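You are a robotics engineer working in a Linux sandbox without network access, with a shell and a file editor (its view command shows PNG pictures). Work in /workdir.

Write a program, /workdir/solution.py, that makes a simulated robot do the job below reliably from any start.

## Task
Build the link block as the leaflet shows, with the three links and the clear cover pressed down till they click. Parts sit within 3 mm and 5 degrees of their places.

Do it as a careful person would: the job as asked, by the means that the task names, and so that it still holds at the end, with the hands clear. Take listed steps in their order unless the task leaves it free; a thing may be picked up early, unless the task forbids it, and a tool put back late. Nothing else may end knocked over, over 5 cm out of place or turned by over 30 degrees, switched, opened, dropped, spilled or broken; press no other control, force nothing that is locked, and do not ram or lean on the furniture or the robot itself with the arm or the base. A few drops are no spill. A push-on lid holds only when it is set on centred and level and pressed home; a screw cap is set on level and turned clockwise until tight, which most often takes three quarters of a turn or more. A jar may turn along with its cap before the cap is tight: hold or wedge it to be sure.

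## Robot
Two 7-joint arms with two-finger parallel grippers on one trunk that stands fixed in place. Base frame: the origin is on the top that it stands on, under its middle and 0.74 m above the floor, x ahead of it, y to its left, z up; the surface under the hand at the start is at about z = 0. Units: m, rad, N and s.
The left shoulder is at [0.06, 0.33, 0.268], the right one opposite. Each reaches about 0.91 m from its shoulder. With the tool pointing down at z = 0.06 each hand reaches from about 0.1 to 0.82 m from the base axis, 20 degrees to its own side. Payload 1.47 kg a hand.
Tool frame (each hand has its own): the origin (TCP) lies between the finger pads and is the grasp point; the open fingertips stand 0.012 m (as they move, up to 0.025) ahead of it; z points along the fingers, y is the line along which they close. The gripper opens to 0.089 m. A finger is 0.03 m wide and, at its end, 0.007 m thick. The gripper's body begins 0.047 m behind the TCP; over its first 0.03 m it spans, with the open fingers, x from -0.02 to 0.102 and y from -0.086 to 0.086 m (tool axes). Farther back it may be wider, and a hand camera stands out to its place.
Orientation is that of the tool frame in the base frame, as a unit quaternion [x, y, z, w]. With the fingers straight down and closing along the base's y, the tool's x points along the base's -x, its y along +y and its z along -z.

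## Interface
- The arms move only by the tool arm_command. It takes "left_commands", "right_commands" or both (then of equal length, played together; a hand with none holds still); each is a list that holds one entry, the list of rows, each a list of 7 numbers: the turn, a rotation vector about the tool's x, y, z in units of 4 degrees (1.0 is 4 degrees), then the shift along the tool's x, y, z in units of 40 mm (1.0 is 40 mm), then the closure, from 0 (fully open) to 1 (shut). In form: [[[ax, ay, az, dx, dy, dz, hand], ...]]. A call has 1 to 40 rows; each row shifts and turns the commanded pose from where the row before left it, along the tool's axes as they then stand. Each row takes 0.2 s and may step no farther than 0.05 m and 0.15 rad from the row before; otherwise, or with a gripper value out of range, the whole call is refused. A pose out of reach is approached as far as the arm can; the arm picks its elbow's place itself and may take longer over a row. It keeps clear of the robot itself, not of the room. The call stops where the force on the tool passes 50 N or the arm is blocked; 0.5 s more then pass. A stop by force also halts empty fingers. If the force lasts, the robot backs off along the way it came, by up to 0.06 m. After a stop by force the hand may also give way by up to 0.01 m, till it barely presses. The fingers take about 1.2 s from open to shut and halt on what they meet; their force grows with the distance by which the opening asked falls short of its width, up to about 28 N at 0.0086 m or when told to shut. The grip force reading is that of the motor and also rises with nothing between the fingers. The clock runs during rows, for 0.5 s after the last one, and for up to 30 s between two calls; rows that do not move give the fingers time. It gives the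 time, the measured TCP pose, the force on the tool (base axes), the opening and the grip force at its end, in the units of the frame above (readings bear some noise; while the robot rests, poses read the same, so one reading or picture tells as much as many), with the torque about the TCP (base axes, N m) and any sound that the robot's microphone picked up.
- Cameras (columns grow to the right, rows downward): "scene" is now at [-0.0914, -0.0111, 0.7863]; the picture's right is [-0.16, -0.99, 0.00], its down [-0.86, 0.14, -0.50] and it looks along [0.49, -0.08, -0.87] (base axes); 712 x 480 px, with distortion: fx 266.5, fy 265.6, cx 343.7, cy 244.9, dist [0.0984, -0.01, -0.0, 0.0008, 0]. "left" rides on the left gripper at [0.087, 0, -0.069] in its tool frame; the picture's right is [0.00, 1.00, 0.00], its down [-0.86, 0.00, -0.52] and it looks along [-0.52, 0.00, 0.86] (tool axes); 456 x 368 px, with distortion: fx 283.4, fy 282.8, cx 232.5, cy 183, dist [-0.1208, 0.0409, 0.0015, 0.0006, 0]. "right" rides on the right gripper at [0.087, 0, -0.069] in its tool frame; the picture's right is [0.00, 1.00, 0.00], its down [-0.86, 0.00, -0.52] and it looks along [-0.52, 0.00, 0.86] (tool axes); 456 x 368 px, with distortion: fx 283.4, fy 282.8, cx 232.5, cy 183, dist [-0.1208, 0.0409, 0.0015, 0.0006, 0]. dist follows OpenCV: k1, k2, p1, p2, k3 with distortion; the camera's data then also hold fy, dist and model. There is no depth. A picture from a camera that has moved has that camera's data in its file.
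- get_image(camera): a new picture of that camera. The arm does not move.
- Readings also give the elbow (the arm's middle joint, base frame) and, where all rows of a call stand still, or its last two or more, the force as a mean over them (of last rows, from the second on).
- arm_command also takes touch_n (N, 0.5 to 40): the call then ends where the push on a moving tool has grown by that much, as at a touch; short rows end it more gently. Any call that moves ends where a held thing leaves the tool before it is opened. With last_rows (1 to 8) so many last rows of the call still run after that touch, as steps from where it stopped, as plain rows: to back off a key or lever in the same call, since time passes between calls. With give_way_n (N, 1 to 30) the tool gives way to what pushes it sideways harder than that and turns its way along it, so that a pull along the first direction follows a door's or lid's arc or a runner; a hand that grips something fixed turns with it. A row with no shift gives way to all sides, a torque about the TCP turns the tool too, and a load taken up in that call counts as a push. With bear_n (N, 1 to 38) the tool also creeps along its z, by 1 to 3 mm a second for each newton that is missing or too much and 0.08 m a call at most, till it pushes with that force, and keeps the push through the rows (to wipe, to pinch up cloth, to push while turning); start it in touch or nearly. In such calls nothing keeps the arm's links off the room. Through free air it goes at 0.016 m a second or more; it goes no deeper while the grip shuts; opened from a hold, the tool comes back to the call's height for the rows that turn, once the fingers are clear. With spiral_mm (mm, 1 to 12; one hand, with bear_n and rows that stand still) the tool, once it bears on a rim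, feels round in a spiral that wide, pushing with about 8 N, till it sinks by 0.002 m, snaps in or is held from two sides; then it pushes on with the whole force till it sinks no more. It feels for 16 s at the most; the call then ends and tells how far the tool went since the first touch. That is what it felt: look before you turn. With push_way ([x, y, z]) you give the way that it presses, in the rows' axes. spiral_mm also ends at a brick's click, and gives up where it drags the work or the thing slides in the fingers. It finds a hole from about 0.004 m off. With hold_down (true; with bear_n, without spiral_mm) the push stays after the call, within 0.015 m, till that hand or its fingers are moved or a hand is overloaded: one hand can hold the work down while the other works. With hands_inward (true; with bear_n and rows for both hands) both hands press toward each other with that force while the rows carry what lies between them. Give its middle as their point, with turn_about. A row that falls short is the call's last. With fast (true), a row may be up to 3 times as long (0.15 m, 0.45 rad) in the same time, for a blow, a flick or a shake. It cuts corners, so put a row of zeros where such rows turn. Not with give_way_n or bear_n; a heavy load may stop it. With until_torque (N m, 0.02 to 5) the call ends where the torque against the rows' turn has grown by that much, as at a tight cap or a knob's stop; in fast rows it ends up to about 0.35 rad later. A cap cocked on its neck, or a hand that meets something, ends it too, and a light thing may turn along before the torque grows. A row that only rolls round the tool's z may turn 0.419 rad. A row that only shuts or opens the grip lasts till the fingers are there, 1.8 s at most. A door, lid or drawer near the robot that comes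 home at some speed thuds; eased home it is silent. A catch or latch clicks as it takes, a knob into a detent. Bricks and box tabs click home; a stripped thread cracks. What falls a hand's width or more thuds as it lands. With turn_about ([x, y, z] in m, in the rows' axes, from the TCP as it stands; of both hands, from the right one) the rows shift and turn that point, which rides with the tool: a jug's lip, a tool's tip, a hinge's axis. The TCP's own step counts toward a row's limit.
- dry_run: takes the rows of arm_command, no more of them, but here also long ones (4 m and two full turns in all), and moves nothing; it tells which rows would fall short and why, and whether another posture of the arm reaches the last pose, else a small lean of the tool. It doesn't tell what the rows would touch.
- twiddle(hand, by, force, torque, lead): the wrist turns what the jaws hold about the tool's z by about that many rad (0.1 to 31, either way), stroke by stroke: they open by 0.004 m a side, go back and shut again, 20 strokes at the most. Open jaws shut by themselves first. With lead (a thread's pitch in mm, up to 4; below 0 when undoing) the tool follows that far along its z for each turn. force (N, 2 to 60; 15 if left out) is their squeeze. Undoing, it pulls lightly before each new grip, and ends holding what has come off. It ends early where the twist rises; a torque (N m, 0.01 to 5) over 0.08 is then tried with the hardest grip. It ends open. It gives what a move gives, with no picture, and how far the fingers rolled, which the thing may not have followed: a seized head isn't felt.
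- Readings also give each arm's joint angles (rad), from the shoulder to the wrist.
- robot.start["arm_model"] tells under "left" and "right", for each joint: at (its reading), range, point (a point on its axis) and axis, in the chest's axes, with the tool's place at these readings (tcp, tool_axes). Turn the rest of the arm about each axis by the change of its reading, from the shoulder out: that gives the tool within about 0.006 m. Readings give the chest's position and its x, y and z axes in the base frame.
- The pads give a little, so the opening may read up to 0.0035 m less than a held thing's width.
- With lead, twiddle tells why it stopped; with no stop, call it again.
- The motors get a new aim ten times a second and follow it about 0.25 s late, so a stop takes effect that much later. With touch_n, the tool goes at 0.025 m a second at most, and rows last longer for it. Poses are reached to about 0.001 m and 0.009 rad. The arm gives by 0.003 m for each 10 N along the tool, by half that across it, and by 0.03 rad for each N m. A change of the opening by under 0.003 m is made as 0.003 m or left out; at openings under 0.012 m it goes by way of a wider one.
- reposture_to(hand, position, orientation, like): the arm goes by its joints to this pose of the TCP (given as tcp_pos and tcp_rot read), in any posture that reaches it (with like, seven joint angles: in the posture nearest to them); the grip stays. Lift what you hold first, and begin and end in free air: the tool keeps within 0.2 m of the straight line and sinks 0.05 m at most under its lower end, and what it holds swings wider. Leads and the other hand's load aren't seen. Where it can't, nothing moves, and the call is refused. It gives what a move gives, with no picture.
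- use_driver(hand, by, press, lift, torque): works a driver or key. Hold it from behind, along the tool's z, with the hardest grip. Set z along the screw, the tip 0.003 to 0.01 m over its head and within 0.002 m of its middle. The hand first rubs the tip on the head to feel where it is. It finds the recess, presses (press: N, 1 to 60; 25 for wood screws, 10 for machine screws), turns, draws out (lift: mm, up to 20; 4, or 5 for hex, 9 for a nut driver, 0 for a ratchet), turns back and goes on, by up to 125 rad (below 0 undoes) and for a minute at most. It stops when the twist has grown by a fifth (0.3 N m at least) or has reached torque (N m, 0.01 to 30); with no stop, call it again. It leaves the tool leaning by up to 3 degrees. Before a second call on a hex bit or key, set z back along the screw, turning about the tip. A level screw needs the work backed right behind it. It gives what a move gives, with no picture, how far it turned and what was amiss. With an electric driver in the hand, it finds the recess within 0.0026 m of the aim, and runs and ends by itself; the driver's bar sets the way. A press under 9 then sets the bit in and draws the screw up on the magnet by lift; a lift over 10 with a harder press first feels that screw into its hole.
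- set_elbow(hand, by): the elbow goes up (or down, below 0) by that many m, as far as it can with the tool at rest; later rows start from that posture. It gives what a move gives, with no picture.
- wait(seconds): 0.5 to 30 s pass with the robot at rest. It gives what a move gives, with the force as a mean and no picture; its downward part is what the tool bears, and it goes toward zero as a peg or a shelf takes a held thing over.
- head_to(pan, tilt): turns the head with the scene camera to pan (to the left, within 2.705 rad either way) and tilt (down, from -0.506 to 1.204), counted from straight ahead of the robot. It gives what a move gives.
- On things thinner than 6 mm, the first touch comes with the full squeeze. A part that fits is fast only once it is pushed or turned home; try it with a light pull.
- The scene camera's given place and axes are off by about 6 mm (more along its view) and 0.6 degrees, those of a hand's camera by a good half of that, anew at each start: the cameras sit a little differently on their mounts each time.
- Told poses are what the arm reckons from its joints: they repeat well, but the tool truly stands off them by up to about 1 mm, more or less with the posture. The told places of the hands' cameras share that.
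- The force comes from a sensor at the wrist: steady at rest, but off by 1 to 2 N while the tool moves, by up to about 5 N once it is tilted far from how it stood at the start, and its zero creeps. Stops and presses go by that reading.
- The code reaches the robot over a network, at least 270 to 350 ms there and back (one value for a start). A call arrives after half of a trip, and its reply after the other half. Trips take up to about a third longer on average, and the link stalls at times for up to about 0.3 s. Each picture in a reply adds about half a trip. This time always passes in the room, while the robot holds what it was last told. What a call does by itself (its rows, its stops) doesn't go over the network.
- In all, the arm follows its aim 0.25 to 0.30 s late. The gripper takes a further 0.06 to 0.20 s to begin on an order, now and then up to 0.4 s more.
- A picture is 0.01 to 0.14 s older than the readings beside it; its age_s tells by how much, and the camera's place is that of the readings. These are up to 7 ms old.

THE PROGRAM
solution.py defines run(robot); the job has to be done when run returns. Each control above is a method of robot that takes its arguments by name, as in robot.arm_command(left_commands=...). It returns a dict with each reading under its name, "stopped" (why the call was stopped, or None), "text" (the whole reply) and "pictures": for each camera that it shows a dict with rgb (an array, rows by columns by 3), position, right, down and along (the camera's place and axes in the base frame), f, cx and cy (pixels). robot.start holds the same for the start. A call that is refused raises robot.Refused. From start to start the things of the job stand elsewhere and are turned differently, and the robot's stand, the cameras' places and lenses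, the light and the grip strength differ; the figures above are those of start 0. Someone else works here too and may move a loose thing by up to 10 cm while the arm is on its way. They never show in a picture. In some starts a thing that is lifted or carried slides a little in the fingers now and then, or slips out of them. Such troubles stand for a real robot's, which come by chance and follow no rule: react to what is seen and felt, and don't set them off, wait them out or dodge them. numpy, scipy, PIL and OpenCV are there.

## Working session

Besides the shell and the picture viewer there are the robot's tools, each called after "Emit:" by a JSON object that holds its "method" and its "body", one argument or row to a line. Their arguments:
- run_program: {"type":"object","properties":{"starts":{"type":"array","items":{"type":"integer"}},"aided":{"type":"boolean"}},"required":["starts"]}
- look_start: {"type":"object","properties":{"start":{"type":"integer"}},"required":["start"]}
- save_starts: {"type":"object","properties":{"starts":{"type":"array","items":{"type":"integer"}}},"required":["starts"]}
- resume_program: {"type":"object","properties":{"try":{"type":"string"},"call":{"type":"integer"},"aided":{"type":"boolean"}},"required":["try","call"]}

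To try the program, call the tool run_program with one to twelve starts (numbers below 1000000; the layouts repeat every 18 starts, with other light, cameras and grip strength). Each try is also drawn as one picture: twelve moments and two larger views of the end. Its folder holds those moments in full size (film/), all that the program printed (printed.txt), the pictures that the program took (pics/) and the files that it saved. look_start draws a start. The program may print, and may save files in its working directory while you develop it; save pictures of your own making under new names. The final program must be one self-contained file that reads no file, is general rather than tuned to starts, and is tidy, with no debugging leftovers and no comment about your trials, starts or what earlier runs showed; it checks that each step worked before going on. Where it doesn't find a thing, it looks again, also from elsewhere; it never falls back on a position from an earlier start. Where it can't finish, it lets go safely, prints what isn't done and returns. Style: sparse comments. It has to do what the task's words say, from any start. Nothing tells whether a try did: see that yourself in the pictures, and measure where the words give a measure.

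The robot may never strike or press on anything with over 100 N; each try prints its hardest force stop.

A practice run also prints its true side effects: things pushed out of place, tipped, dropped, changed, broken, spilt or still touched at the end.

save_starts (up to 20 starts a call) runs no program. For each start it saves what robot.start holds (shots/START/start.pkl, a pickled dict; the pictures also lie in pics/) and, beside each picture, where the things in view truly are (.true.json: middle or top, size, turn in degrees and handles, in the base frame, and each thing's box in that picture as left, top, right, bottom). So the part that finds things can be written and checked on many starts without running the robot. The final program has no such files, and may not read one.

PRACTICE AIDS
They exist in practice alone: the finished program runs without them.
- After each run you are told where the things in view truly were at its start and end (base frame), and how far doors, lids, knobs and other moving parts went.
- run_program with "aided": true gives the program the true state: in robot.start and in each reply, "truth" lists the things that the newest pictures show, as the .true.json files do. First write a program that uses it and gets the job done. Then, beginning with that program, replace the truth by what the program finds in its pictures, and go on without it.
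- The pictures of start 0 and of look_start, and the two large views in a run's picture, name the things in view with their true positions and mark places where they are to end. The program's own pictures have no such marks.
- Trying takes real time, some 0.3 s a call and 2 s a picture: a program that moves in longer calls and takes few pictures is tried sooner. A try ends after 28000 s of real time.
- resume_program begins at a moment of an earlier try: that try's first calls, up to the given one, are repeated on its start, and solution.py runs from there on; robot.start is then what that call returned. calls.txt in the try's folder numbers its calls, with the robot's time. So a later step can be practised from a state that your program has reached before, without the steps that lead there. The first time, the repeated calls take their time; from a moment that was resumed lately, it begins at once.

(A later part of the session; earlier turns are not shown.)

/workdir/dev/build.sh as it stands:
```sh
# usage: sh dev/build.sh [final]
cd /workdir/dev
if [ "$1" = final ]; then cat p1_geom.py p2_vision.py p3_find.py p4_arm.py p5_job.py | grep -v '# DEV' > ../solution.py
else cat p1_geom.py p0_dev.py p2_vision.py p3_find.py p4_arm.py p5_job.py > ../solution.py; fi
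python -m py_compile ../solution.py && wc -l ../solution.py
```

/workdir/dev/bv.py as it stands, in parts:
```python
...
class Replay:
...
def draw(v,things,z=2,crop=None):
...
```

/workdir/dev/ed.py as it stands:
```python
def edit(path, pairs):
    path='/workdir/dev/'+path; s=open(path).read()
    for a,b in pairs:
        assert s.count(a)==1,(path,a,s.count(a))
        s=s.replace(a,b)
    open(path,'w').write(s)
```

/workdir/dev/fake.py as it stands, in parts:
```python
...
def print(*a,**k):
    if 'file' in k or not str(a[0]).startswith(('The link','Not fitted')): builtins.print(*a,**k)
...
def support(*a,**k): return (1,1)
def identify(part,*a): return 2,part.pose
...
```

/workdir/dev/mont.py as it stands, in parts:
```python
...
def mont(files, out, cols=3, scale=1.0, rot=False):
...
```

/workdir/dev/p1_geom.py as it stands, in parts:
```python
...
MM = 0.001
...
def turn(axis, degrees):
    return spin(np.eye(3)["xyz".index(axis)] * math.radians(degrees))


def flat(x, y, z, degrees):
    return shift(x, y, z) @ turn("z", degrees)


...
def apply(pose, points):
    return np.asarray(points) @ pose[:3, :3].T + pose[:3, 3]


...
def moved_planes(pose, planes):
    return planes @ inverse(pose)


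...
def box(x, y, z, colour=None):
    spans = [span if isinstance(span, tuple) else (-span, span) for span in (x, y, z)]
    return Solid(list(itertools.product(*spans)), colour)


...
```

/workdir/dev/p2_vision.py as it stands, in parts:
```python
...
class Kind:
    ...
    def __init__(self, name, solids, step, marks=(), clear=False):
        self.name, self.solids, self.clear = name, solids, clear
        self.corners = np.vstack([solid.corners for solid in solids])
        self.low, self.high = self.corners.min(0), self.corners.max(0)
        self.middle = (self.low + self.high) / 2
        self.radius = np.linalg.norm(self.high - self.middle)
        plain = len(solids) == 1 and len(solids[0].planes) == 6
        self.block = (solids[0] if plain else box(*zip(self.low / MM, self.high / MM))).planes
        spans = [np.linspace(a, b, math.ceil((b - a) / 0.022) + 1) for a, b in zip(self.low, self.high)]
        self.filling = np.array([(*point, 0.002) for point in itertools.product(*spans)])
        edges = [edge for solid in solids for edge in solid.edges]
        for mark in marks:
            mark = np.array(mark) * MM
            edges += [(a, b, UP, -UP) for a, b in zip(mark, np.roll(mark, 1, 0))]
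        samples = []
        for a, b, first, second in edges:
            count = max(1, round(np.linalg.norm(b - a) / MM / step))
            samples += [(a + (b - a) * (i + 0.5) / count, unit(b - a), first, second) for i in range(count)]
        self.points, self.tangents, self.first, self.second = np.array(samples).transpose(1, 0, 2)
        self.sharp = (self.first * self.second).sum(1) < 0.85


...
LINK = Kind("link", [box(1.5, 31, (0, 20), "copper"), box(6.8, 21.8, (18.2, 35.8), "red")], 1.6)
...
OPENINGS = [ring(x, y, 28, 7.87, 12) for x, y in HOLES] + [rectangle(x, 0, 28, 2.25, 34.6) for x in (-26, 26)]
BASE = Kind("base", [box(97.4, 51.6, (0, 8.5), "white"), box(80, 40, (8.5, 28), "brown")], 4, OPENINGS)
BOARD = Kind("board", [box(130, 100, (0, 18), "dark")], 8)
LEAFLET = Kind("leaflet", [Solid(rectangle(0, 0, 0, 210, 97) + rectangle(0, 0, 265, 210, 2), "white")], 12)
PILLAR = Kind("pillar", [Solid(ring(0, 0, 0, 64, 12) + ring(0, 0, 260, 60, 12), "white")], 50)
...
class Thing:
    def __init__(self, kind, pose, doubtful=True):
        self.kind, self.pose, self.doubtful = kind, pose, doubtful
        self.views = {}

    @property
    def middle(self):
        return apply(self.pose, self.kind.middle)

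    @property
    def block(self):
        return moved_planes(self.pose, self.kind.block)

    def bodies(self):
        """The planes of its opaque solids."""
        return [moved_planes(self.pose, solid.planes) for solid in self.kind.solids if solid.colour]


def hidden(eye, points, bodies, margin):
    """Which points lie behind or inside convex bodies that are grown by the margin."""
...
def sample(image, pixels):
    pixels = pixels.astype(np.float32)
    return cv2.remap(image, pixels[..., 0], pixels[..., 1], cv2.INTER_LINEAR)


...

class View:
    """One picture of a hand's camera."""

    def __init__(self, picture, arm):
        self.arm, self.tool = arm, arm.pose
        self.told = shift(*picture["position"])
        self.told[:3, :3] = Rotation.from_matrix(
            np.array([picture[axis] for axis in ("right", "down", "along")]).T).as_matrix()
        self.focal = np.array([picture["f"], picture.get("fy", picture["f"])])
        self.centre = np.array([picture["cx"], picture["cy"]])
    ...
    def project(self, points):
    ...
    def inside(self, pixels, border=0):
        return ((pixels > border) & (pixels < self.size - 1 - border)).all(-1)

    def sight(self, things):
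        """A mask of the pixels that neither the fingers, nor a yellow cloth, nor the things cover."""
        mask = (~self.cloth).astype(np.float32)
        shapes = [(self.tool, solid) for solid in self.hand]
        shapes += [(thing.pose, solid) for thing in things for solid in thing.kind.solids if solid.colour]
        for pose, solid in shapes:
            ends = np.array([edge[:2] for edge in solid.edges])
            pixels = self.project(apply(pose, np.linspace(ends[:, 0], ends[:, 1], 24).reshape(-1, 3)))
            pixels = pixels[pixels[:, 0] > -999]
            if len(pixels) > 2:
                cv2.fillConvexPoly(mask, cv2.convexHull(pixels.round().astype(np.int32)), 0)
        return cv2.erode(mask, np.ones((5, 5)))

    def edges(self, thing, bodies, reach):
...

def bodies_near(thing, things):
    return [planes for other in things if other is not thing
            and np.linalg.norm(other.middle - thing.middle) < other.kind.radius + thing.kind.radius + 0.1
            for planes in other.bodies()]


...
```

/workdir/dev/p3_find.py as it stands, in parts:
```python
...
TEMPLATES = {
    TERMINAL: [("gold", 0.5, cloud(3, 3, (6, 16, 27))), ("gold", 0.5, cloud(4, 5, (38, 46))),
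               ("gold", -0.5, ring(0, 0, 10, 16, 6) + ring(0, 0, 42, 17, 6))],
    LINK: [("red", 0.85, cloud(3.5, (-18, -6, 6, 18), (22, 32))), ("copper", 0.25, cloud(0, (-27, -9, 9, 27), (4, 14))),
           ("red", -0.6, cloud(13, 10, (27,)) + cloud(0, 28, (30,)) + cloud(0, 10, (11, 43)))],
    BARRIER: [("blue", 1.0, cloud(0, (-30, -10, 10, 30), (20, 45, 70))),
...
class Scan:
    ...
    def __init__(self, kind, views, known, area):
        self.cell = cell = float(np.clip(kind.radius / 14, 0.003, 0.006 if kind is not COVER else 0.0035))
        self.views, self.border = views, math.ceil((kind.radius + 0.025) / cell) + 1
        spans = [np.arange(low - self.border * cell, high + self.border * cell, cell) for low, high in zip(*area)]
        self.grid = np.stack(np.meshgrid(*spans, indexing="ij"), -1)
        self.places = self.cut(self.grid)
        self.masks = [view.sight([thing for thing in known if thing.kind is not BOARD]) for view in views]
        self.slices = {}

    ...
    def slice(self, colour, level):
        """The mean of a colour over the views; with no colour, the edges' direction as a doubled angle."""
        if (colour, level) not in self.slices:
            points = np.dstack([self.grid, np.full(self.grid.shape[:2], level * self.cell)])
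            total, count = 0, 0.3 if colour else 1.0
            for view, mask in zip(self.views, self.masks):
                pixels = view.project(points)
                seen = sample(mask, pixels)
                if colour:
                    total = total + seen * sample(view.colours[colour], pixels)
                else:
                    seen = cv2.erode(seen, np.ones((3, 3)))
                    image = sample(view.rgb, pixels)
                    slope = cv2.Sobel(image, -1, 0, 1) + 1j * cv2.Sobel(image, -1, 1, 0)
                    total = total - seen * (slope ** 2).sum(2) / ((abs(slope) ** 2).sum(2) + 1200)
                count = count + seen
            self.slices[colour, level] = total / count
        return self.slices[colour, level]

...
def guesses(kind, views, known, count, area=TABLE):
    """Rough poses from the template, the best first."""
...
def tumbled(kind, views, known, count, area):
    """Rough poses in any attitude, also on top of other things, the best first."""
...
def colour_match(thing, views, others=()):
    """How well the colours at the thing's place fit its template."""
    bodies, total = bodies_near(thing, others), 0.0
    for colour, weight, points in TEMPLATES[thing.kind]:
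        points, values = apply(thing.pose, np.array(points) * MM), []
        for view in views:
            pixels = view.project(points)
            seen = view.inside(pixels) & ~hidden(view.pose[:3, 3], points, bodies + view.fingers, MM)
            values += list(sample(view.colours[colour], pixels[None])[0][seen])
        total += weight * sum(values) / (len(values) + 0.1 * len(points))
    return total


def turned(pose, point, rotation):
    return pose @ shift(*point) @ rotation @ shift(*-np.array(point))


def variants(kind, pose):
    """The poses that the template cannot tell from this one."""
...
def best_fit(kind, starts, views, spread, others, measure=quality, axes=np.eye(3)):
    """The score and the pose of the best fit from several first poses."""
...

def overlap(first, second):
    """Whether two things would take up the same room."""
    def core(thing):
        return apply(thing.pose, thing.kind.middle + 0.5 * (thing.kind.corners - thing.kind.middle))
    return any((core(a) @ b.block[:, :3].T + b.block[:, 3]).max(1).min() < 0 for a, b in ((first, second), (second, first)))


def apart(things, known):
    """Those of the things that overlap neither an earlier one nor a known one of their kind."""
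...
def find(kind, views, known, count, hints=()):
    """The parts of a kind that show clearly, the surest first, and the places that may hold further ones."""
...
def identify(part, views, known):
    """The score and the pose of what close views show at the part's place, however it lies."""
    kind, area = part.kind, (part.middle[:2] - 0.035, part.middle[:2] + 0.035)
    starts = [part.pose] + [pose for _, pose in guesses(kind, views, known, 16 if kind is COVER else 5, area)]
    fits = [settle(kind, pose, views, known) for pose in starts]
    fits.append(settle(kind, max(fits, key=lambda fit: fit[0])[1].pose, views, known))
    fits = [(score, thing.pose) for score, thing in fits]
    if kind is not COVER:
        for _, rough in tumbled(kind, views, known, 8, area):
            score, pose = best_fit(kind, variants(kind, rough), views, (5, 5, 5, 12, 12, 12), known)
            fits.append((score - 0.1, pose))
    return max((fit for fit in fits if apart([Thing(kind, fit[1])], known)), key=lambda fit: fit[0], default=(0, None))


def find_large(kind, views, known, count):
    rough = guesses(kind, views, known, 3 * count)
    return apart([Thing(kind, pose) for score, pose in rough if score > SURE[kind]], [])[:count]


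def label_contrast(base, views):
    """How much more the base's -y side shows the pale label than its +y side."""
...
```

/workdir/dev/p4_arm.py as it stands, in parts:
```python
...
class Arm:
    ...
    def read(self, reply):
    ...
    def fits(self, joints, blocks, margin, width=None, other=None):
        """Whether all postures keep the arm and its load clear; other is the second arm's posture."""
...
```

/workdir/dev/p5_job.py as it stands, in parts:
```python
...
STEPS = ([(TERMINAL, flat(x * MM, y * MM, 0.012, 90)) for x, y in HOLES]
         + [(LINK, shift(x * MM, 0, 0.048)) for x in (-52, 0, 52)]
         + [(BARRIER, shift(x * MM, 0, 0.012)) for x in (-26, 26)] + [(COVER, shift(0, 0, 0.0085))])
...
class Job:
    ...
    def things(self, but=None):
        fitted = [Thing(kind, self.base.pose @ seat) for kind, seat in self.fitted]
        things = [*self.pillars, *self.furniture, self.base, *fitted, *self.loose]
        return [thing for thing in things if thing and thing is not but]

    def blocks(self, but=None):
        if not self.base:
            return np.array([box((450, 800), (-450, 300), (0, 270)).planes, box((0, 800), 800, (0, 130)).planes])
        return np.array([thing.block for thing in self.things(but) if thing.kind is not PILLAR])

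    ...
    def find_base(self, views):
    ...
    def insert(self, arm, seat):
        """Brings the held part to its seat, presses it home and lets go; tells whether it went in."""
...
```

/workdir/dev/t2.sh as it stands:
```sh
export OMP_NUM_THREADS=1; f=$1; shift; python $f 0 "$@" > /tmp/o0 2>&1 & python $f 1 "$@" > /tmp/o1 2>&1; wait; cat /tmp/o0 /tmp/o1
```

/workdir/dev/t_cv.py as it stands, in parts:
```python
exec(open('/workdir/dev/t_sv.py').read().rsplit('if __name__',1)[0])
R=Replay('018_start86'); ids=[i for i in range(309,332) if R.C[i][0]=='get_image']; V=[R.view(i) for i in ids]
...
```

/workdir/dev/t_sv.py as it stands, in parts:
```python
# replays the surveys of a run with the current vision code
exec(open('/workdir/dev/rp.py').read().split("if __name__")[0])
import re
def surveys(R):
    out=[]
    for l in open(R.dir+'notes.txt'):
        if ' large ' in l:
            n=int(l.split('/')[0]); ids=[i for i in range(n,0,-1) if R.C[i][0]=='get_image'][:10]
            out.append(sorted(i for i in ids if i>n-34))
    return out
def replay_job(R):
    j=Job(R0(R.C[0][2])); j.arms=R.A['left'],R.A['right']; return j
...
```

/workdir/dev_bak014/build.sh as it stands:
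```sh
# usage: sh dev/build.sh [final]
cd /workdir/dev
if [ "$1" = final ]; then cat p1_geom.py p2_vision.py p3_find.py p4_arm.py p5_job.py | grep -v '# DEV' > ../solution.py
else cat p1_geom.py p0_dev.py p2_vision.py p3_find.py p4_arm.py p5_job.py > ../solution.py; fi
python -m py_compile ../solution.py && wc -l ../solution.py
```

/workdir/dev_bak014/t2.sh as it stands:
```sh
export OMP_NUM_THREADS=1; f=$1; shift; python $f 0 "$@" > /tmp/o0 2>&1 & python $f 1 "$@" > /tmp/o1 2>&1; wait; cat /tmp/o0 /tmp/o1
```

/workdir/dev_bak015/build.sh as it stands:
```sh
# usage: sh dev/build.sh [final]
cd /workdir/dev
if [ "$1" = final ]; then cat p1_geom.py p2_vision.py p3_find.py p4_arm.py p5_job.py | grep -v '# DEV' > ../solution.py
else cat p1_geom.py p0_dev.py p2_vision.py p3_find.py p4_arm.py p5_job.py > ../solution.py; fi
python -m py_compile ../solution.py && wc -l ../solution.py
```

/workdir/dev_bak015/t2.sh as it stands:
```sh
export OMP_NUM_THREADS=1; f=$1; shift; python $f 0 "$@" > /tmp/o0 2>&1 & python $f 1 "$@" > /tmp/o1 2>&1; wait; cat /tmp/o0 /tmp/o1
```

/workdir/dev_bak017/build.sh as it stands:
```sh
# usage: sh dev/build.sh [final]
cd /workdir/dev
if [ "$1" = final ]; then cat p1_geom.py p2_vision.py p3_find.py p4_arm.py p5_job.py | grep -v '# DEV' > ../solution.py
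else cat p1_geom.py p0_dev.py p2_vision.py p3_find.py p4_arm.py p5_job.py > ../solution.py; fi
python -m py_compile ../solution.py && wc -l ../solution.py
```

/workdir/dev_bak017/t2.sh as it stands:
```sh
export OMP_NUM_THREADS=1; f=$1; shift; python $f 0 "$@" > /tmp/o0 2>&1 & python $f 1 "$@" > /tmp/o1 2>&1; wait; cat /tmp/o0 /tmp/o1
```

View /workdir/tmp/v.png

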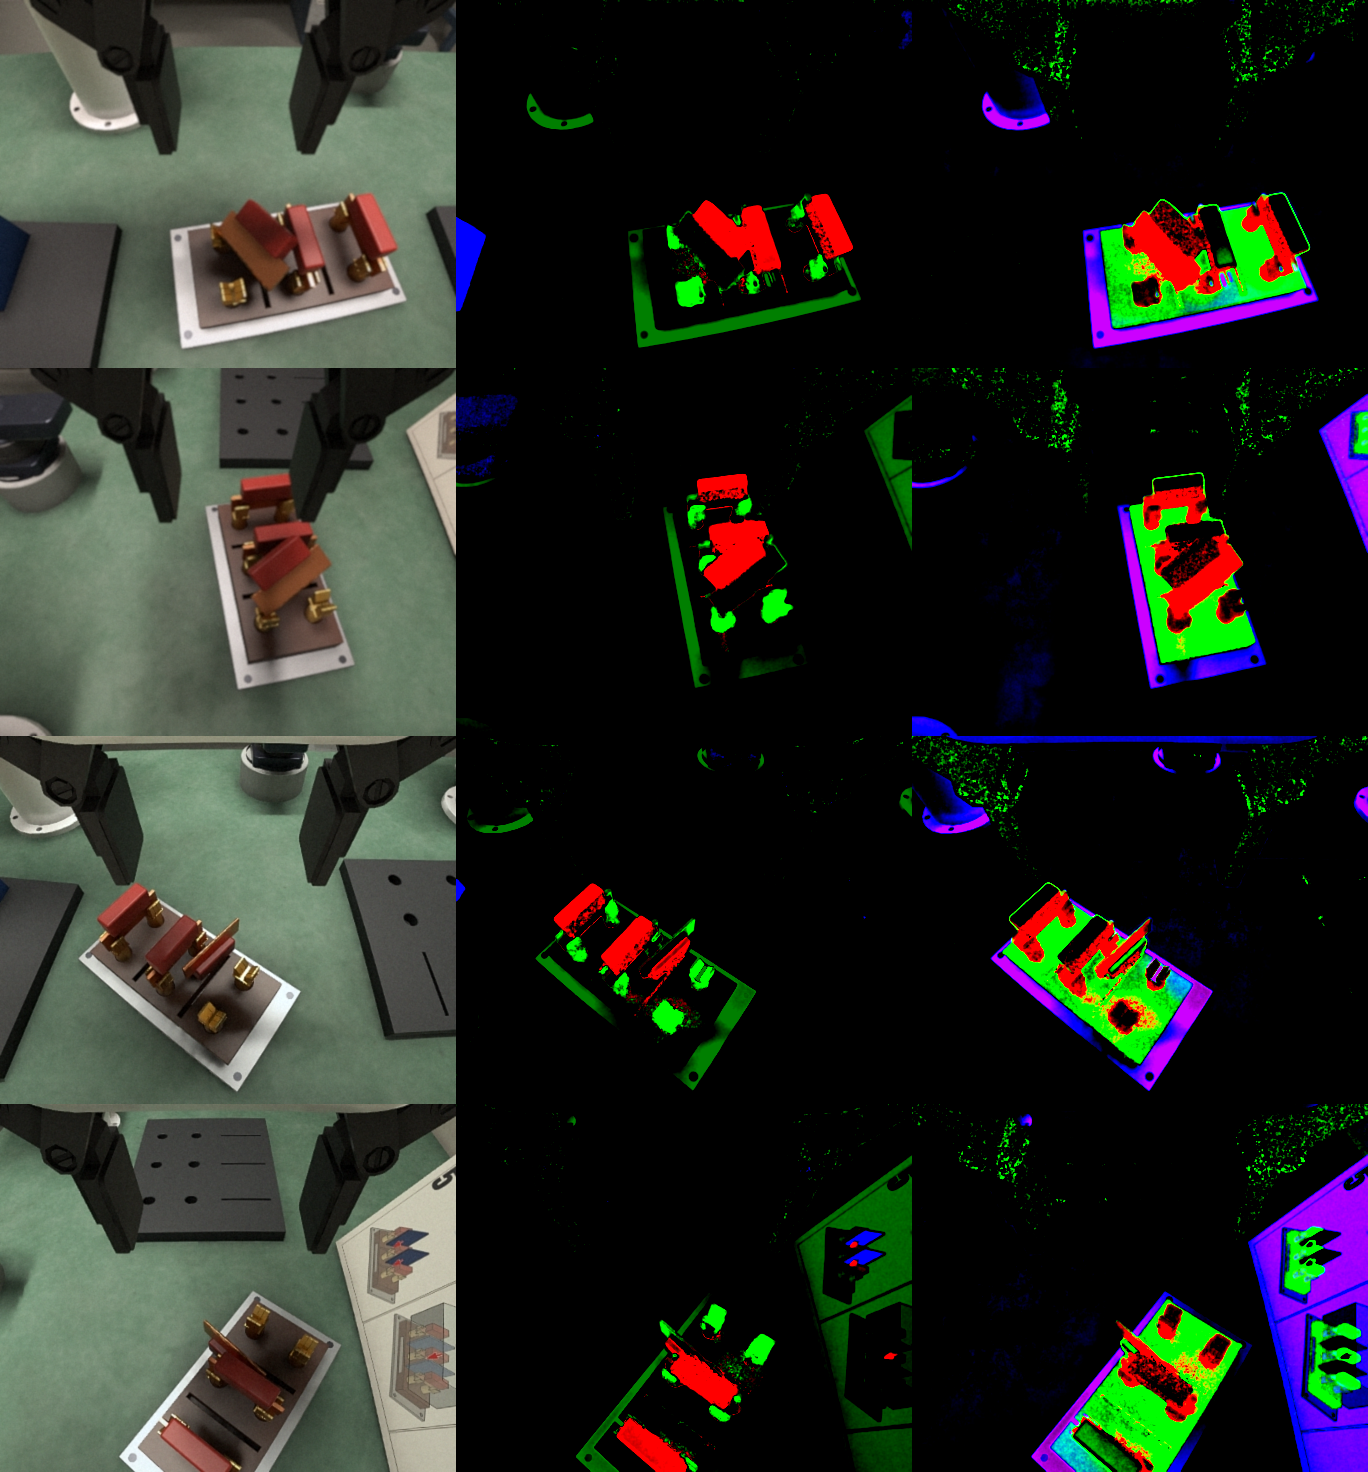

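```bash
cd /workdir && cp -r dev dev_bak019 && cat dev/ed.py && cat > /tmp/e1.py <<'EOF'
import sys; sys.path.insert(0,'/workdir/dev')
from ed import edit
edit('/workdir/dev/p2_vision.py',[
('''    def sight(self, things):
        """A mask of the pixels that neither the fingers, nor a yellow cloth, nor the things cover."""
        mask = (~self.cloth).astype(np.float32)
        shapes = [(self.tool, solid) for solid in self.hand]
        shapes += [(thing.pose, solid) for thing in things for solid in thing.kind.solids if solid.colour]
        for pose, solid in shapes:
            ends = np.array([edge[:2] for edge in solid.edges])
            pixels = self.project(apply(pose, np.linspace(ends[:, 0], ends[:, 1], 24).reshape(-1, 3)))
            pixels = pixels[pixels[:, 0] > -999]
            if len(pixels) > 2:
                cv2.fillConvexPoly(mask, cv2.convexHull(pixels.round().astype(np.int32)), 0)
        return cv2.erode(mask, np.ones((5, 5)))
''','''    def sight(self, things, colour):
        """For each pixel, how far below a height of 1 m the colour shows clear of the fingers and the things."""
        depths = np.where(self.cloth, 0, 2).astype(np.float32)
        shapes = [(0, self.tool, solid) for solid in self.hand]
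        for thing in things:
            shapes += [(1 - apply(thing.pose, solid.corners)[:, 2].max() if solid.colour in UNLIKE.get(colour, ()) else 0,
                        thing.pose, solid) for solid in thing.kind.solids if solid.colour]
        for depth, pose, solid in sorted(shapes, key=lambda shape: -shape[0]):
            ends = np.array([edge[:2] for edge in solid.edges])
            pixels = self.project(apply(pose, np.linspace(ends[:, 0], ends[:, 1], 24).reshape(-1, 3)))
            pixels = pixels[pixels[:, 0] > -999]
            if len(pixels) > 2:
                cv2.fillConvexPoly(depths, cv2.convexHull(pixels.round().astype(np.int32)), float(depth))
        return cv2.erode(depths, np.ones((5, 5)))
'''),
('''class View:
''','''# The colours against which a part's colour stands out.
UNLIKE = {"gold": ("brown", "silver", "red", "blue"), "copper": ("brown", "silver", "blue"),
          "red": ("brown", "silver", "gold", "copper", "blue"), "blue": ("brown", "silver", "gold", "copper", "red")}


class View:
'''),
('''box(97.4, 51.6, (0, 8.5), "white")''','''box(97.4, 51.6, (0, 8.5), "silver")'''),
('''    def bodies(self):
        """The planes of its opaque solids."""
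        return [moved_planes(self.pose, solid.planes) for solid in self.kind.solids if solid.colour]
''','''    @property
    def blocks(self):
        return [moved_planes(self.pose, planes) for planes in self.kind.blocks]

    def bodies(self, colour=None):
        """The planes of its opaque solids, or of those of one colour."""
        return [moved_planes(self.pose, solid.planes) for solid in self.kind.solids
                if solid.colour and colour in (None, solid.colour)]
'''),
('''        plain = len(solids) == 1 and len(solids[0].planes) == 6
        self.block = (solids[0] if plain else box(*zip(self.low / MM, self.high / MM))).planes
''','''        self.block = box(*zip(self.low / MM, self.high / MM)).planes
        plain = all(len(solid.planes) == 6 for solid in solids)
        self.blocks = [solid.planes for solid in solids] if plain else [self.block]
'''),
('''def bodies_near(thing, things):''','''def bodies_near(thing, things, colour=None):'''),
('''            for planes in other.bodies()]''','''            for planes in other.bodies(colour)]'''),
])
edit('/workdir/dev/p3_find.py',[
('''        self.masks = [view.sight([thing for thing in known if thing.kind is not BOARD]) for view in views]
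''','''        known = [thing for thing in known if thing.kind is not BOARD]
        self.sights = functools.cache(lambda colour: [view.sight(known, colour) for view in views])
'''),
('''            for view, mask in zip(self.views, self.masks):
                pixels = view.project(points)
                seen = sample(mask, pixels)
''','''            for view, sight in zip(self.views, self.sights(colour)):
                pixels = view.project(points)
                seen = (sample(sight, pixels) > 1 - level * self.cell).astype(np.float32)
'''),
('''        points, values = apply(thing.pose, np.array(points) * MM), []
        for view in views:
            pixels = view.project(points)
            seen = view.inside(pixels) & ~hidden(view.pose[:3, 3], points, bodies + view.fingers, MM)
''','''        points, values = apply(thing.pose, np.array(points) * MM), []
        alike = bodies_near(thing, others, colour)
        for view in views:
            pixels, eye = view.project(points), view.pose[:3, 3]
            seen = view.inside(pixels) & ~(hidden(eye, points, bodies + view.fingers, MM)
                                           | hidden(eye, 2 * points - eye, alike, MM))
'''),
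])
edit('/workdir/dev/p5_job.py',[
('''        return np.array([thing.block for thing in self.things(but) if thing.kind is not PILLAR])''',
 '''        return np.array([block for thing in self.things(but) if thing.kind is not PILLAR for block in thing.blocks])'''),
])
EOF
python /tmp/e1.py && sh dev/build.sh && grep -n "DROPPED\|examined\|TROUBLE" runs/019_start905/notes.txt | cut -c1-160 | head -12; grep -n "DROPPED\|examined\|TROUBLE" runs/019_start912/notes.txt | cut -c1-160 | head -10;  grep -n "DROPPED\|examined\|TROUBLE" runs/019_start900/notes.txt | cut -c1-160 | head -10; ls runs/019_start905
```

```text
def edit(path, pairs):
    path='/workdir/dev/'+path; s=open(path).read()
    for a,b in pairs:
        assert s.count(a)==1,(path,a,s.count(a))
        s=s.replace(a,b)
    open(path,'w').write(s)
33:98/227 DROPPED
34:98/227 TROUBLE the terminal has left the fingers
45:146/355   examined terminal 3 1.61 ('(-0.0 -0.7 0.0|0.0 0.0 0.5)', [307.0, -166.0, 37.0], [0.0, 0.0, 1.0])
54:170/402   examined terminal 3 1.55 ('(0.3 -0.5 0.0|0.0 0.0 0.8)', [337.0, -124.0, 37.0], [0.0, 0.0, 1.0])
55:178/434   examined terminal 3 1.25 ('(0.6 3.1 0.0|0.0 -0.0 3.0)', [412.0, -253.0, 7.0], [-0.0, 1.0, 0.0])
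59:214/561   examined terminal 3 1.25 ('(0.2 0.2 0.0|0.0 -0.0 0.3)', [393.0, -219.0, 7.0], [-0.0, 1.0, -0.0])
75:254/637 DROPPED
76:254/637 TROUBLE the link has left the fingers
93:319/797   examined link 3 1.37 ('(0.3 -0.5 0.0|0.0 0.0 0.1)', [218.0, -195.0, 7.0], [-1.0, 0.0, 0.0])
97:355/896   examined link 3 1.42 ('(-0.1 -0.3 0.0|-0.0 -0.0 -0.2)', [187.0, -213.0, 7.0], [-1.0, 0.0, 0.0])
10:48/136 TROUBLE the base does not show clearly
41:132/337 DROPPED
42:132/337 TROUBLE the terminal has left the fingers
65:211/539   examined terminal 3 1.26 ('(0.8 -0.8 0.0|-0.0 0.0 -1.1)', [326.0, -74.0, 7.0], [-1.0, 0.0, -0.0])
80:250/617 DROPPED
81:250/617 TROUBLE the link has left the fingers
114:358/859   examined link 3 1.42 ('(-1.5 1.6 -0.1|2.4 -2.2 -0.3)', [465.0, -172.0, 8.0], [-1.0, 0.01, 0.06])
115:358/859 TROUBLE no link is seen that can be taken
118:391/954   examined link 3 1.32 ('(-0.1 1.3 0.0|-0.0 -0.0 0.8)', [465.0, -172.0, 7.0], [-1.0, 0.0, 0.0])
119:391/954 TROUBLE no link is seen that can be taken
calls.txt
film
film.png
log.txt
notes.txt
pics
printed.txt
replies.pkl
solution.pyTraceback (most recent call last):
  File "/tmp/e1.py", line 3, in <module>
    edit('/workdir/dev/p2_vision.py',[
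    ~~~~^^^^^^^^^^^^^^^^^^^^^^^^^^^^^^
    ('''    def sight(self, things):
    ^^^^^^^^^^^^^^^^^^^^^^^^^^^^^^^^
    ...<54 lines>...
    ('''            for planes in other.bodies()]''','''            for planes in other.bodies(colour)]'''),
    ^^^^^^^^^^^^^^^^^^^^^^^^^^^^^^^^^^^^^^^^^^^^^^^^^^^^^^^^^^^^^^^^^^^^^^^^^^^^^^^^^^^^^^^^^^^^^^^^^^^^^^^^
    ])
    ^^
  File "/workdir/dev/ed.py", line 2, in edit
    path='/workdir/dev/'+path; s=open(path).read()
                                 ~~~~^^^^^^
FileNotFoundError: [Errno 2] No such file or directory: '/workdir/dev//workdir/dev/p2_vision.py'
```

```bash
cd /workdir && sed -i "s#edit('/workdir/dev/#edit('#" /tmp/e1.py && python /tmp/e1.py && sh dev/build.sh && sed -n 76,125p runs/019_start905/notes.txt | cut -c1-200 | grep -v "  base\|touch\|above" | head -30; grep -n "DROPPED\|examined\|TROUBLE" runs/019_start912/notes.txt | cut -c1-160 | head -10;
```

```text
1876 ../solution.py
223/559   press 0.1 [-3.9 10.8 21.8] snap
234/589   examined link 3 1.13 ('(-1.2 0.7 0.0|-0.0 -0.0 -0.7)', [351.0, -19.0, 18.0], [-0.0, 0.0, -1.0])
234/589 take link right B3+ [351. -19.  18.]
237/595   part (0.0 -0.1 -0.3|0.6 0.2 0.0) 1.18
240/601   grip w 2.9 (-0.9 0.4 0.1|-0.3 0.2 0.0) [-0.5 -0.1 -0.6]
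242/603 meeting cost 1.59 grip T14+ [360.   0. 200.] [0.0, 1.0, 0.0]
246/612   offered (0.9 0.5 0.3|0.2 -0.0 -0.0) 1.46
249/618   grip w 14.0 (-0.3 -0.6 0.2|-0.3 0.3 -0.1) [-1.7  1.   0.5]
259/644   press 1.0 [-2.8  9.9 21.1] snap
262/648 take link left S62- [411. 305.   7.]
266/654   part (-0.7 -0.7 0.0|-0.0 -0.0 -0.2) 1.2
269/660   grip w 61.9 (-0.6 0.5 -0.3|-0.5 0.2 0.3) [-0.1 -0.2  0.5]
270/661 meeting cost 1.75 grip T14+/15 [360.   0. 140.] [0.0, -0.71, -0.71]
275/675   offered (-1.7 -0.7 2.2|0.2 0.3 -0.4) 1.25
278/681   grip w 14.0 (-0.3 -0.3 0.3|0.1 0.2 0.2) [-0.3 -0.9 -0.2]
285/698 DROPPED
285/698 TROUBLE the link has left the fingers
310/756 survey [('b', np.float64(1.57), [294.0, -373.0, 41.0], 2), ('b', np.float64(1.49), [293.0, -462.0, 41.0], 0), ('c?', np.float64(1.36), [436.0, -491.0, 61.0], 90)]
316/788   examined link 3 0.57 ('(27.7 16.3 3.7|151.3 -56.6 -26.7)', [279.0, -164.0, 84.0], [0.2, 0.37, 0.91])
322/807   examined link 3 0.53 ('(33.4 2.7 81.7|-102.8 4.7 47.0)', [266.0, -177.0, 79.0], [0.46, 0.87, -0.15])
322/807 TROUBLE no link is seen that can be taken
346/864 survey [('b', np.float64(1.59), [294.0, -372.0, 41.0], 0), ('b', np.float64(1.51), [293.0, -463.0, 43.0], 1), ('c?', np.float64(1.51), [435.0, -491.0, 63.0], 90)]
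352/897   examined link 3 0.5 ('(-11.4 37.6 -28.0|0.0 0.0 -138.9)', [242.0, -160.0, 18.0], [0.0, 0.0, 1.0])
358/917   examined link 3 0.5 ('(8.4 16.3 87.4|-48.8 -118.7 -115.5)', [261.0, -180.0, 86.0], [-0.35, -0.93, -0.1])
358/917 TROUBLE no link is seen that can be taken
382/979 survey [('b', np.float64(1.58), [294.0, -372.0, 41.0], 0), ('b', np.float64(1.52), [293.0, -462.0, 41.0], 0), ('c?', np.float64(1.41), [436.0, -491.0, 61.0], 90)]
388/1011   examined link 3 0.71 ('(-5.3 49.9 40.1|-11.7 -63.5 123.6)', [279.0, -160.0, 79.0], [-0.43, 0.66, 0.62])
394/1030   examined link 3 0.53 ('(29.6 8.0 64.4|-89.6 -31.8 -51.1)', [287.0, -161.0, 92.0], [0.72, -0.7, -0.01])
394/1030 TROUBLE no link is seen that can be taken
419/1092 survey [('b', np.float64(1.56), [294.0, -374.0, 42.0], 3), ('b', np.float64(1.49), [293.0, -462.0, 41.0], 0), ('c?', np.float64(1.39), [436.0, -491.0, 62.0], 90)]
33:98/227 DROPPED
34:98/227 TROUBLE the terminal has left the fingers
45:146/355   examined terminal 3 1.61 ('(-0.0 -0.7 0.0|0.0 0.0 0.5)', [307.0, -166.0, 37.0], [0.0, 0.0, 1.0])
54:170/402   examined terminal 3 1.55 ('(0.3 -0.5 0.0|0.0 0.0 0.8)', [337.0, -124.0, 37.0], [0.0, 0.0, 1.0])
55:178/434   examined terminal 3 1.25 ('(0.6 3.1 0.0|0.0 -0.0 3.0)', [412.0, -253.0, 7.0], [-0.0, 1.0, 0.0])
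59:214/561   examined terminal 3 1.25 ('(0.2 0.2 0.0|0.0 -0.0 0.3)', [393.0, -219.0, 7.0], [-0.0, 1.0, -0.0])
75:254/637 DROPPED
76:254/637 TROUBLE the link has left the fingers
93:319/797   examined link 3 1.37 ('(0.3 -0.5 0.0|0.0 0.0 0.1)', [218.0, -195.0, 7.0], [-1.0, 0.0, 0.0])
97:355/896   examined link 3 1.42 ('(-0.1 -0.3 0.0|-0.0 -0.0 -0.2)', [187.0, -213.0, 7.0], [-1.0, 0.0, 0.0])
```

```bash
cd /workdir && cat > dev/t_on.py <<'EOF'
exec(open('/workdir/dev/t_sv.py').read().rsplit('if __name__',1)[0])
CASES=[('019_start905',310,8,LINK,(282,-167,76),[316,322,352,388]),('019_start912',400,8,LINK,(313,-84,46),[406,491])]
def imgs(R,n,k): return sorted([i for i in range(n,0,-1) if R.C[i][0]=='get_image'][:k])
ims=[]
for run,sv,nf,kind,true,ex in CASES[int(sys.argv[1])::2]:
    R=Replay(run); V=[R.view(i) for i in imgs(R,sv,10)]; j=replay_job(R); j.calibrated=True; j.fitted=STEPS[:nf]
    lf=find_large(LEAFLET,V,j.pillars,1)
    b=guesses(BASE,V,j.pillars+lf,4)[0][1]; j.base=Thing(BASE,b)
    if label_contrast(j.base,V)<0: j.base.pose=b@turn('z',180)
    j.find_base(V); K=j.things()
    t=time.time(); clear,faint=find(kind,V,K,1); print(run,'find %.0fs'%(time.time()-t),[(round(x.score,2),(x.middle*1000).round().tolist()) for x in clear],[(x.middle*1000).round().tolist() for x in faint[:3]],'true',true)
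    t=time.time(); T=tumbled(kind,V,K,3,(j.base.middle[:2]-.1,j.base.middle[:2]+.1)); print(' tumbled %.0fs'%(time.time()-t),[(round(float(s),2),(apply(p,kind.middle)*1000).round().tolist()) for s,p in T])
    for n in ex:
        W=[R.view(i) for i in imgs(R,n,3)]
        t=time.time(); s,p=identify(Thing(kind,flat(*np.array(true[:2])*MM+.015,0,0)),W,K); print(' ',n,'%.0fs'%(time.time()-t),round(s,2),(apply(p,kind.middle)*1000).round(),p[2,:3].round(2).tolist())
        if n==ex[0]: ims+=[draw(w,[Thing(kind,p)]) for w in W]
mont(ims,'/workdir/tmp/w%s.png'%sys.argv[1],3,0.6)
EOF
grep -n "survey\|examined" runs/019_start912/notes.txt | sed -n 8,14p | cut -c1-120; sh dev/t2.sh dev/t_on.py
```

```text
78:278/695 survey [('l?', np.float64(1.44), [218.0, -194.0, 7.0], 90), ('l', np.float64(1.32), [334.0, 127.0, 22.0], 0),
93:319/797   examined link 3 1.37 ('(0.3 -0.5 0.0|0.0 0.0 0.1)', [218.0, -195.0, 7.0], [-1.0, 0.0, 0.0])
96:349/866 survey [('l?', np.float64(1.47), [187.0, -212.0, 7.0], 90), ('b', np.float64(1.65), [246.0, -420.0, 41.0], 0)
97:355/896   examined link 3 1.42 ('(-0.1 -0.3 0.0|-0.0 -0.0 -0.2)', [187.0, -213.0, 7.0], [-1.0, 0.0, 0.0])
107:400/994 survey [('l?', np.float64(0.96), [305.0, -75.0, 46.0], 180), ('b', np.float64(1.6), [256.0, -330.0, 41.0], 0
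108:406/1028   examined link 3 0.82 ('(-0.2 0.4 0.0|0.0 0.0 -0.1)', [304.0, -75.0, 46.0], [-0.0, 0.0, -1.0])
110:429/1087 survey [('b', np.float64(1.7), [256.0, -330.0, 41.0], 0), ('b', np.float64(1.65), [246.0, -420.0, 41.0], 0)
  base (-3.5 2.5 0.0|0.0 0.0 -1.6) 0.56
019_start905 find 4s [] [[283.0, -162.0, 46.0], [271.0, -99.0, 46.0]] true (282, -167, 76)
 tumbled 2s [(0.67, [288.0, -163.0, 62.0]), (0.64, [279.0, -160.0, 68.0]), (0.64, [273.0, -79.0, 83.0])]
  316 2s 0.87 [ 281. -162.   74.] [-0.22, -0.44, 0.87]
  322 2s 0.89 [ 286. -159.   72.] [-0.38, 0.9, 0.21]
  352 2s 0.91 [ 280. -161.   72.] [-0.12, -0.32, 0.94]
  388 2s 0.89 [ 281. -162.   74.] [-0.47, -0.46, 0.75]
  base (-1.2 -3.2 0.0|0.0 0.0 3.4) 0.59
019_start912 find 4s [(np.float64(1.35), [313.0, -83.0, 46.0])] [[268.0, -105.0, 18.0], [298.0, -69.0, 18.0], [379.0, -108.0, 18.0]] true (313, -84, 46)
 tumbled 2s [(0.59, [320.0, -88.0, 49.0]), (0.57, [314.0, -82.0, 50.0]), (0.54, [320.0, -88.0, 50.0])]
  406 2s 1.29 [314. -84.  46.] [-0.0, 0.0, -1.0]
  491 2s 1.25 [314. -84.  46.] [-0.0, 0.0, -1.0]
```

View /workdir/tmp/w0.png

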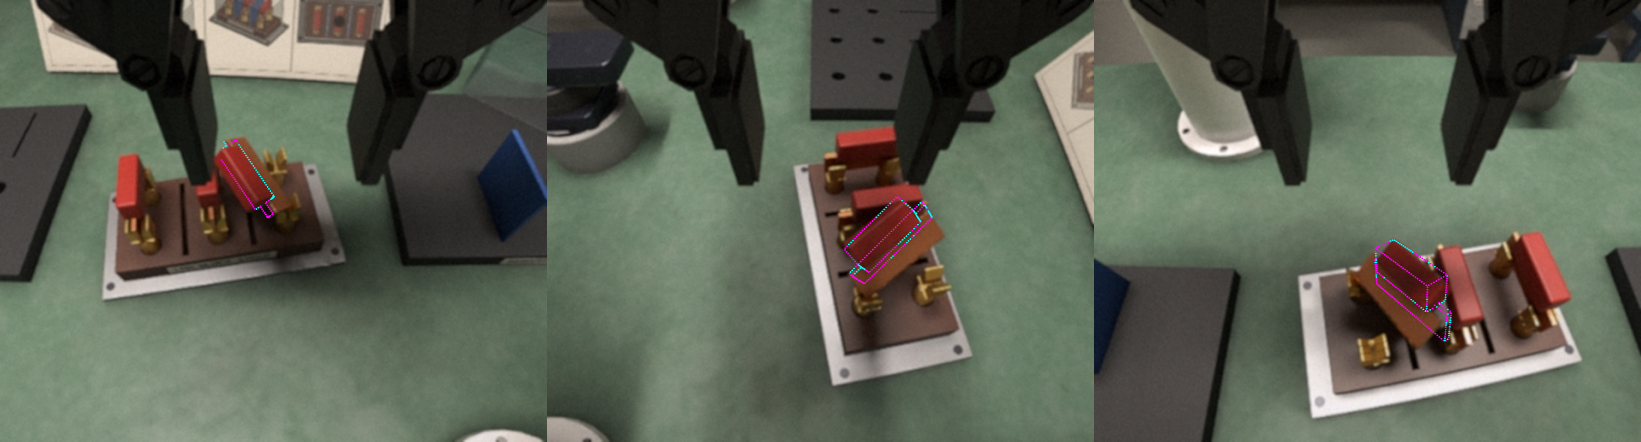

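```bash
cd /workdir && cat > /tmp/e1.py <<'EOF'
import sys; sys.path.insert(0,'/workdir/dev')
from ed import edit
edit('p3_find.py',[
('''        for _, rough in tumbled(kind, views, known, 8, area):
            score, pose = best_fit(kind, variants(kind, rough), views, (5, 5, 5, 12, 12, 12), known)
            fits.append((score - 0.1, pose))
''','''        rough = [pose for _, pose in tumbled(kind, views, known, 10, area)]
        score, pose = fit_freely(kind, rough, views, known)
        fits.append((score - 0.1, pose))
'''),
('''def overlap(first, second):''','''def fit_freely(kind, starts, views, others):
    """The best fit in any attitude; the best so far is tried again turned about each of its axes."""
    centre, spread = np.mean(TEMPLATES[kind][0][2], 0) * MM, (5, 5, 5, 12, 12, 12)
    for angles in (range(30, 360, 30), range(-40, 41, 20), (-10, 10)):
        pose = best_fit(kind, starts, views, spread, others)[1]
        starts = [pose] + [turned(pose, centre, turn(axis, angle)) for axis in "xyz" for angle in angles if angle]
    return best_fit(kind, variants(kind, best_fit(kind, starts, views, spread, others)[1]), views, spread, others)


def overlap(first, second):'''),
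])
EOF
python /tmp/e1.py && sh dev/build.sh && sh dev/t2.sh dev/t_on.py; python -c "import mujoco" ; python -c "import pybullet"
```

```text
1885 ../solution.py
  base (-3.5 2.5 0.0|0.0 0.0 -1.6) 0.56
019_start905 find 4s [] [[283.0, -162.0, 46.0], [271.0, -99.0, 46.0]] true (282, -167, 76)
 tumbled 2s [(0.67, [288.0, -163.0, 62.0]), (0.64, [279.0, -160.0, 68.0]), (0.64, [273.0, -79.0, 83.0])]
  316 5s 0.66 [ 272. -159.   46.] [0.0, 0.0, 1.0]
  322 5s 0.66 [ 269. -160.   46.] [0.0, 0.0, 1.0]
  352 5s 0.71 [ 271. -160.   46.] [0.0, 0.0, 1.0]
  388 5s 0.69 [ 296. -165.   35.] [-1.0, 0.0, 0.0]
  base (-1.2 -3.2 0.0|0.0 0.0 3.4) 0.59
019_start912 find 4s [(np.float64(1.35), [313.0, -83.0, 46.0])] [[268.0, -105.0, 18.0], [298.0, -69.0, 18.0], [379.0, -108.0, 18.0]] true (313, -84, 46)
 tumbled 2s [(0.59, [320.0, -88.0, 49.0]), (0.57, [314.0, -82.0, 50.0]), (0.54, [320.0, -88.0, 50.0])]
  406 5s 1.29 [314. -84.  46.] [-0.0, 0.0, -1.0]
  491 5s 1.25 [314. -84.  46.] [-0.0, 0.0, -1.0]Traceback (most recent call last):
  File "<string>", line 1, in <module>
    import pybullet
ModuleNotFoundError: No module named 'pybullet'
```

View /workdir/tmp/w0.png

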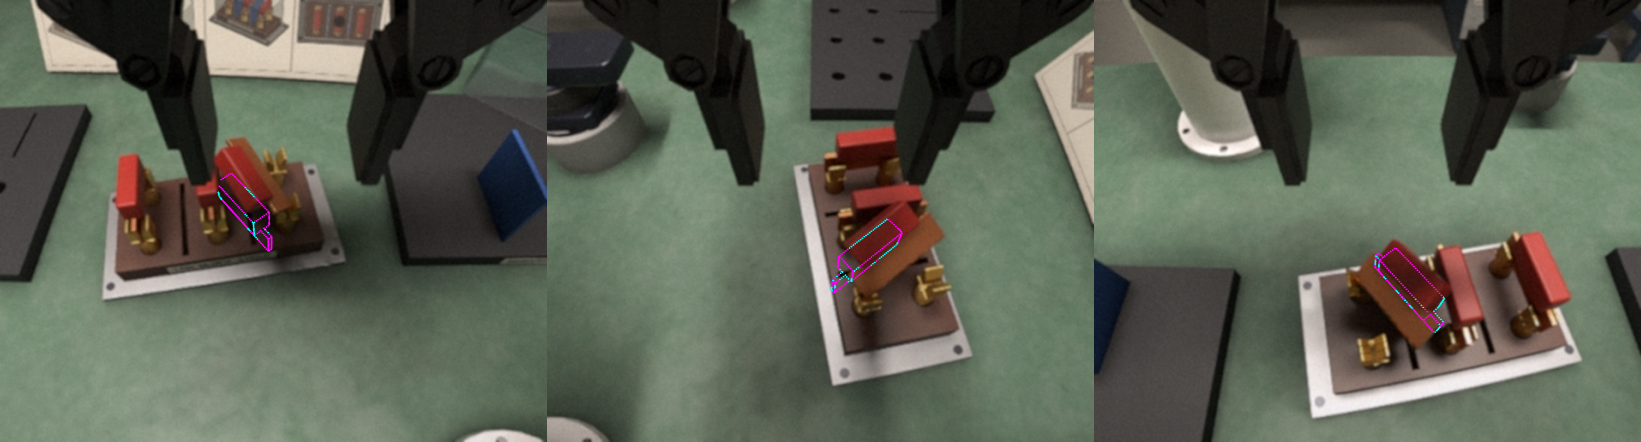

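```bash
cd /workdir && cat > dev/t_on2.py <<'EOF'
exec(open('/workdir/dev/t_on.py').read().split('ims=[]')[0])
run,sv,nf,kind,true,ex=CASES[0]
R=Replay(run); V=[R.view(i) for i in imgs(R,sv,10)]; j=replay_job(R); j.calibrated=True; j.fitted=STEPS[:nf]
lf=find_large(LEAFLET,V,j.pillars,1)
b=guesses(BASE,V,j.pillars+lf,4)[0][1]; j.base=Thing(BASE,b)
j.find_base(V); K=j.things(); ims=[]
for n in ex:
    W=[R.view(i) for i in imgs(R,n,3)]
    c=np.array(true[:2])*MM+.015
    s,p=fit_freely(kind,[p for _,p in tumbled(kind,W,K,10,(c-.035,c+.035))],W,K)
    print(n,round(s,2),round(support(Thing(kind,p),W,K),2),(apply(p,kind.middle)*1000).round(),p[2,:3].round(2).tolist(),len(apart([Thing(kind,p)],K)))
    if n==ex[0]: ims+=[draw(w,[Thing(kind,p)]) for w in W]
mont(ims,'/workdir/tmp/w0.png',3,0.6)
EOF
python dev/t_on2.py; python -c "import mujoco; print(mujoco.__version__)"
```

```text
  base (-3.5 2.5 0.0|0.0 0.0 -1.6) 0.56
316 1.34 0.65 [ 282. -166.   75.] [-0.81, -0.3, 0.5] 0
322 1.27 0.58 [ 282. -166.   76.] [-0.82, -0.3, 0.49] 0
352 1.33 0.57 [ 282. -166.   76.] [-0.83, -0.28, 0.48] 0
388 1.37 0.6 [ 282. -166.   75.] [-0.8, -0.31, 0.51] 0
3.10.0
```

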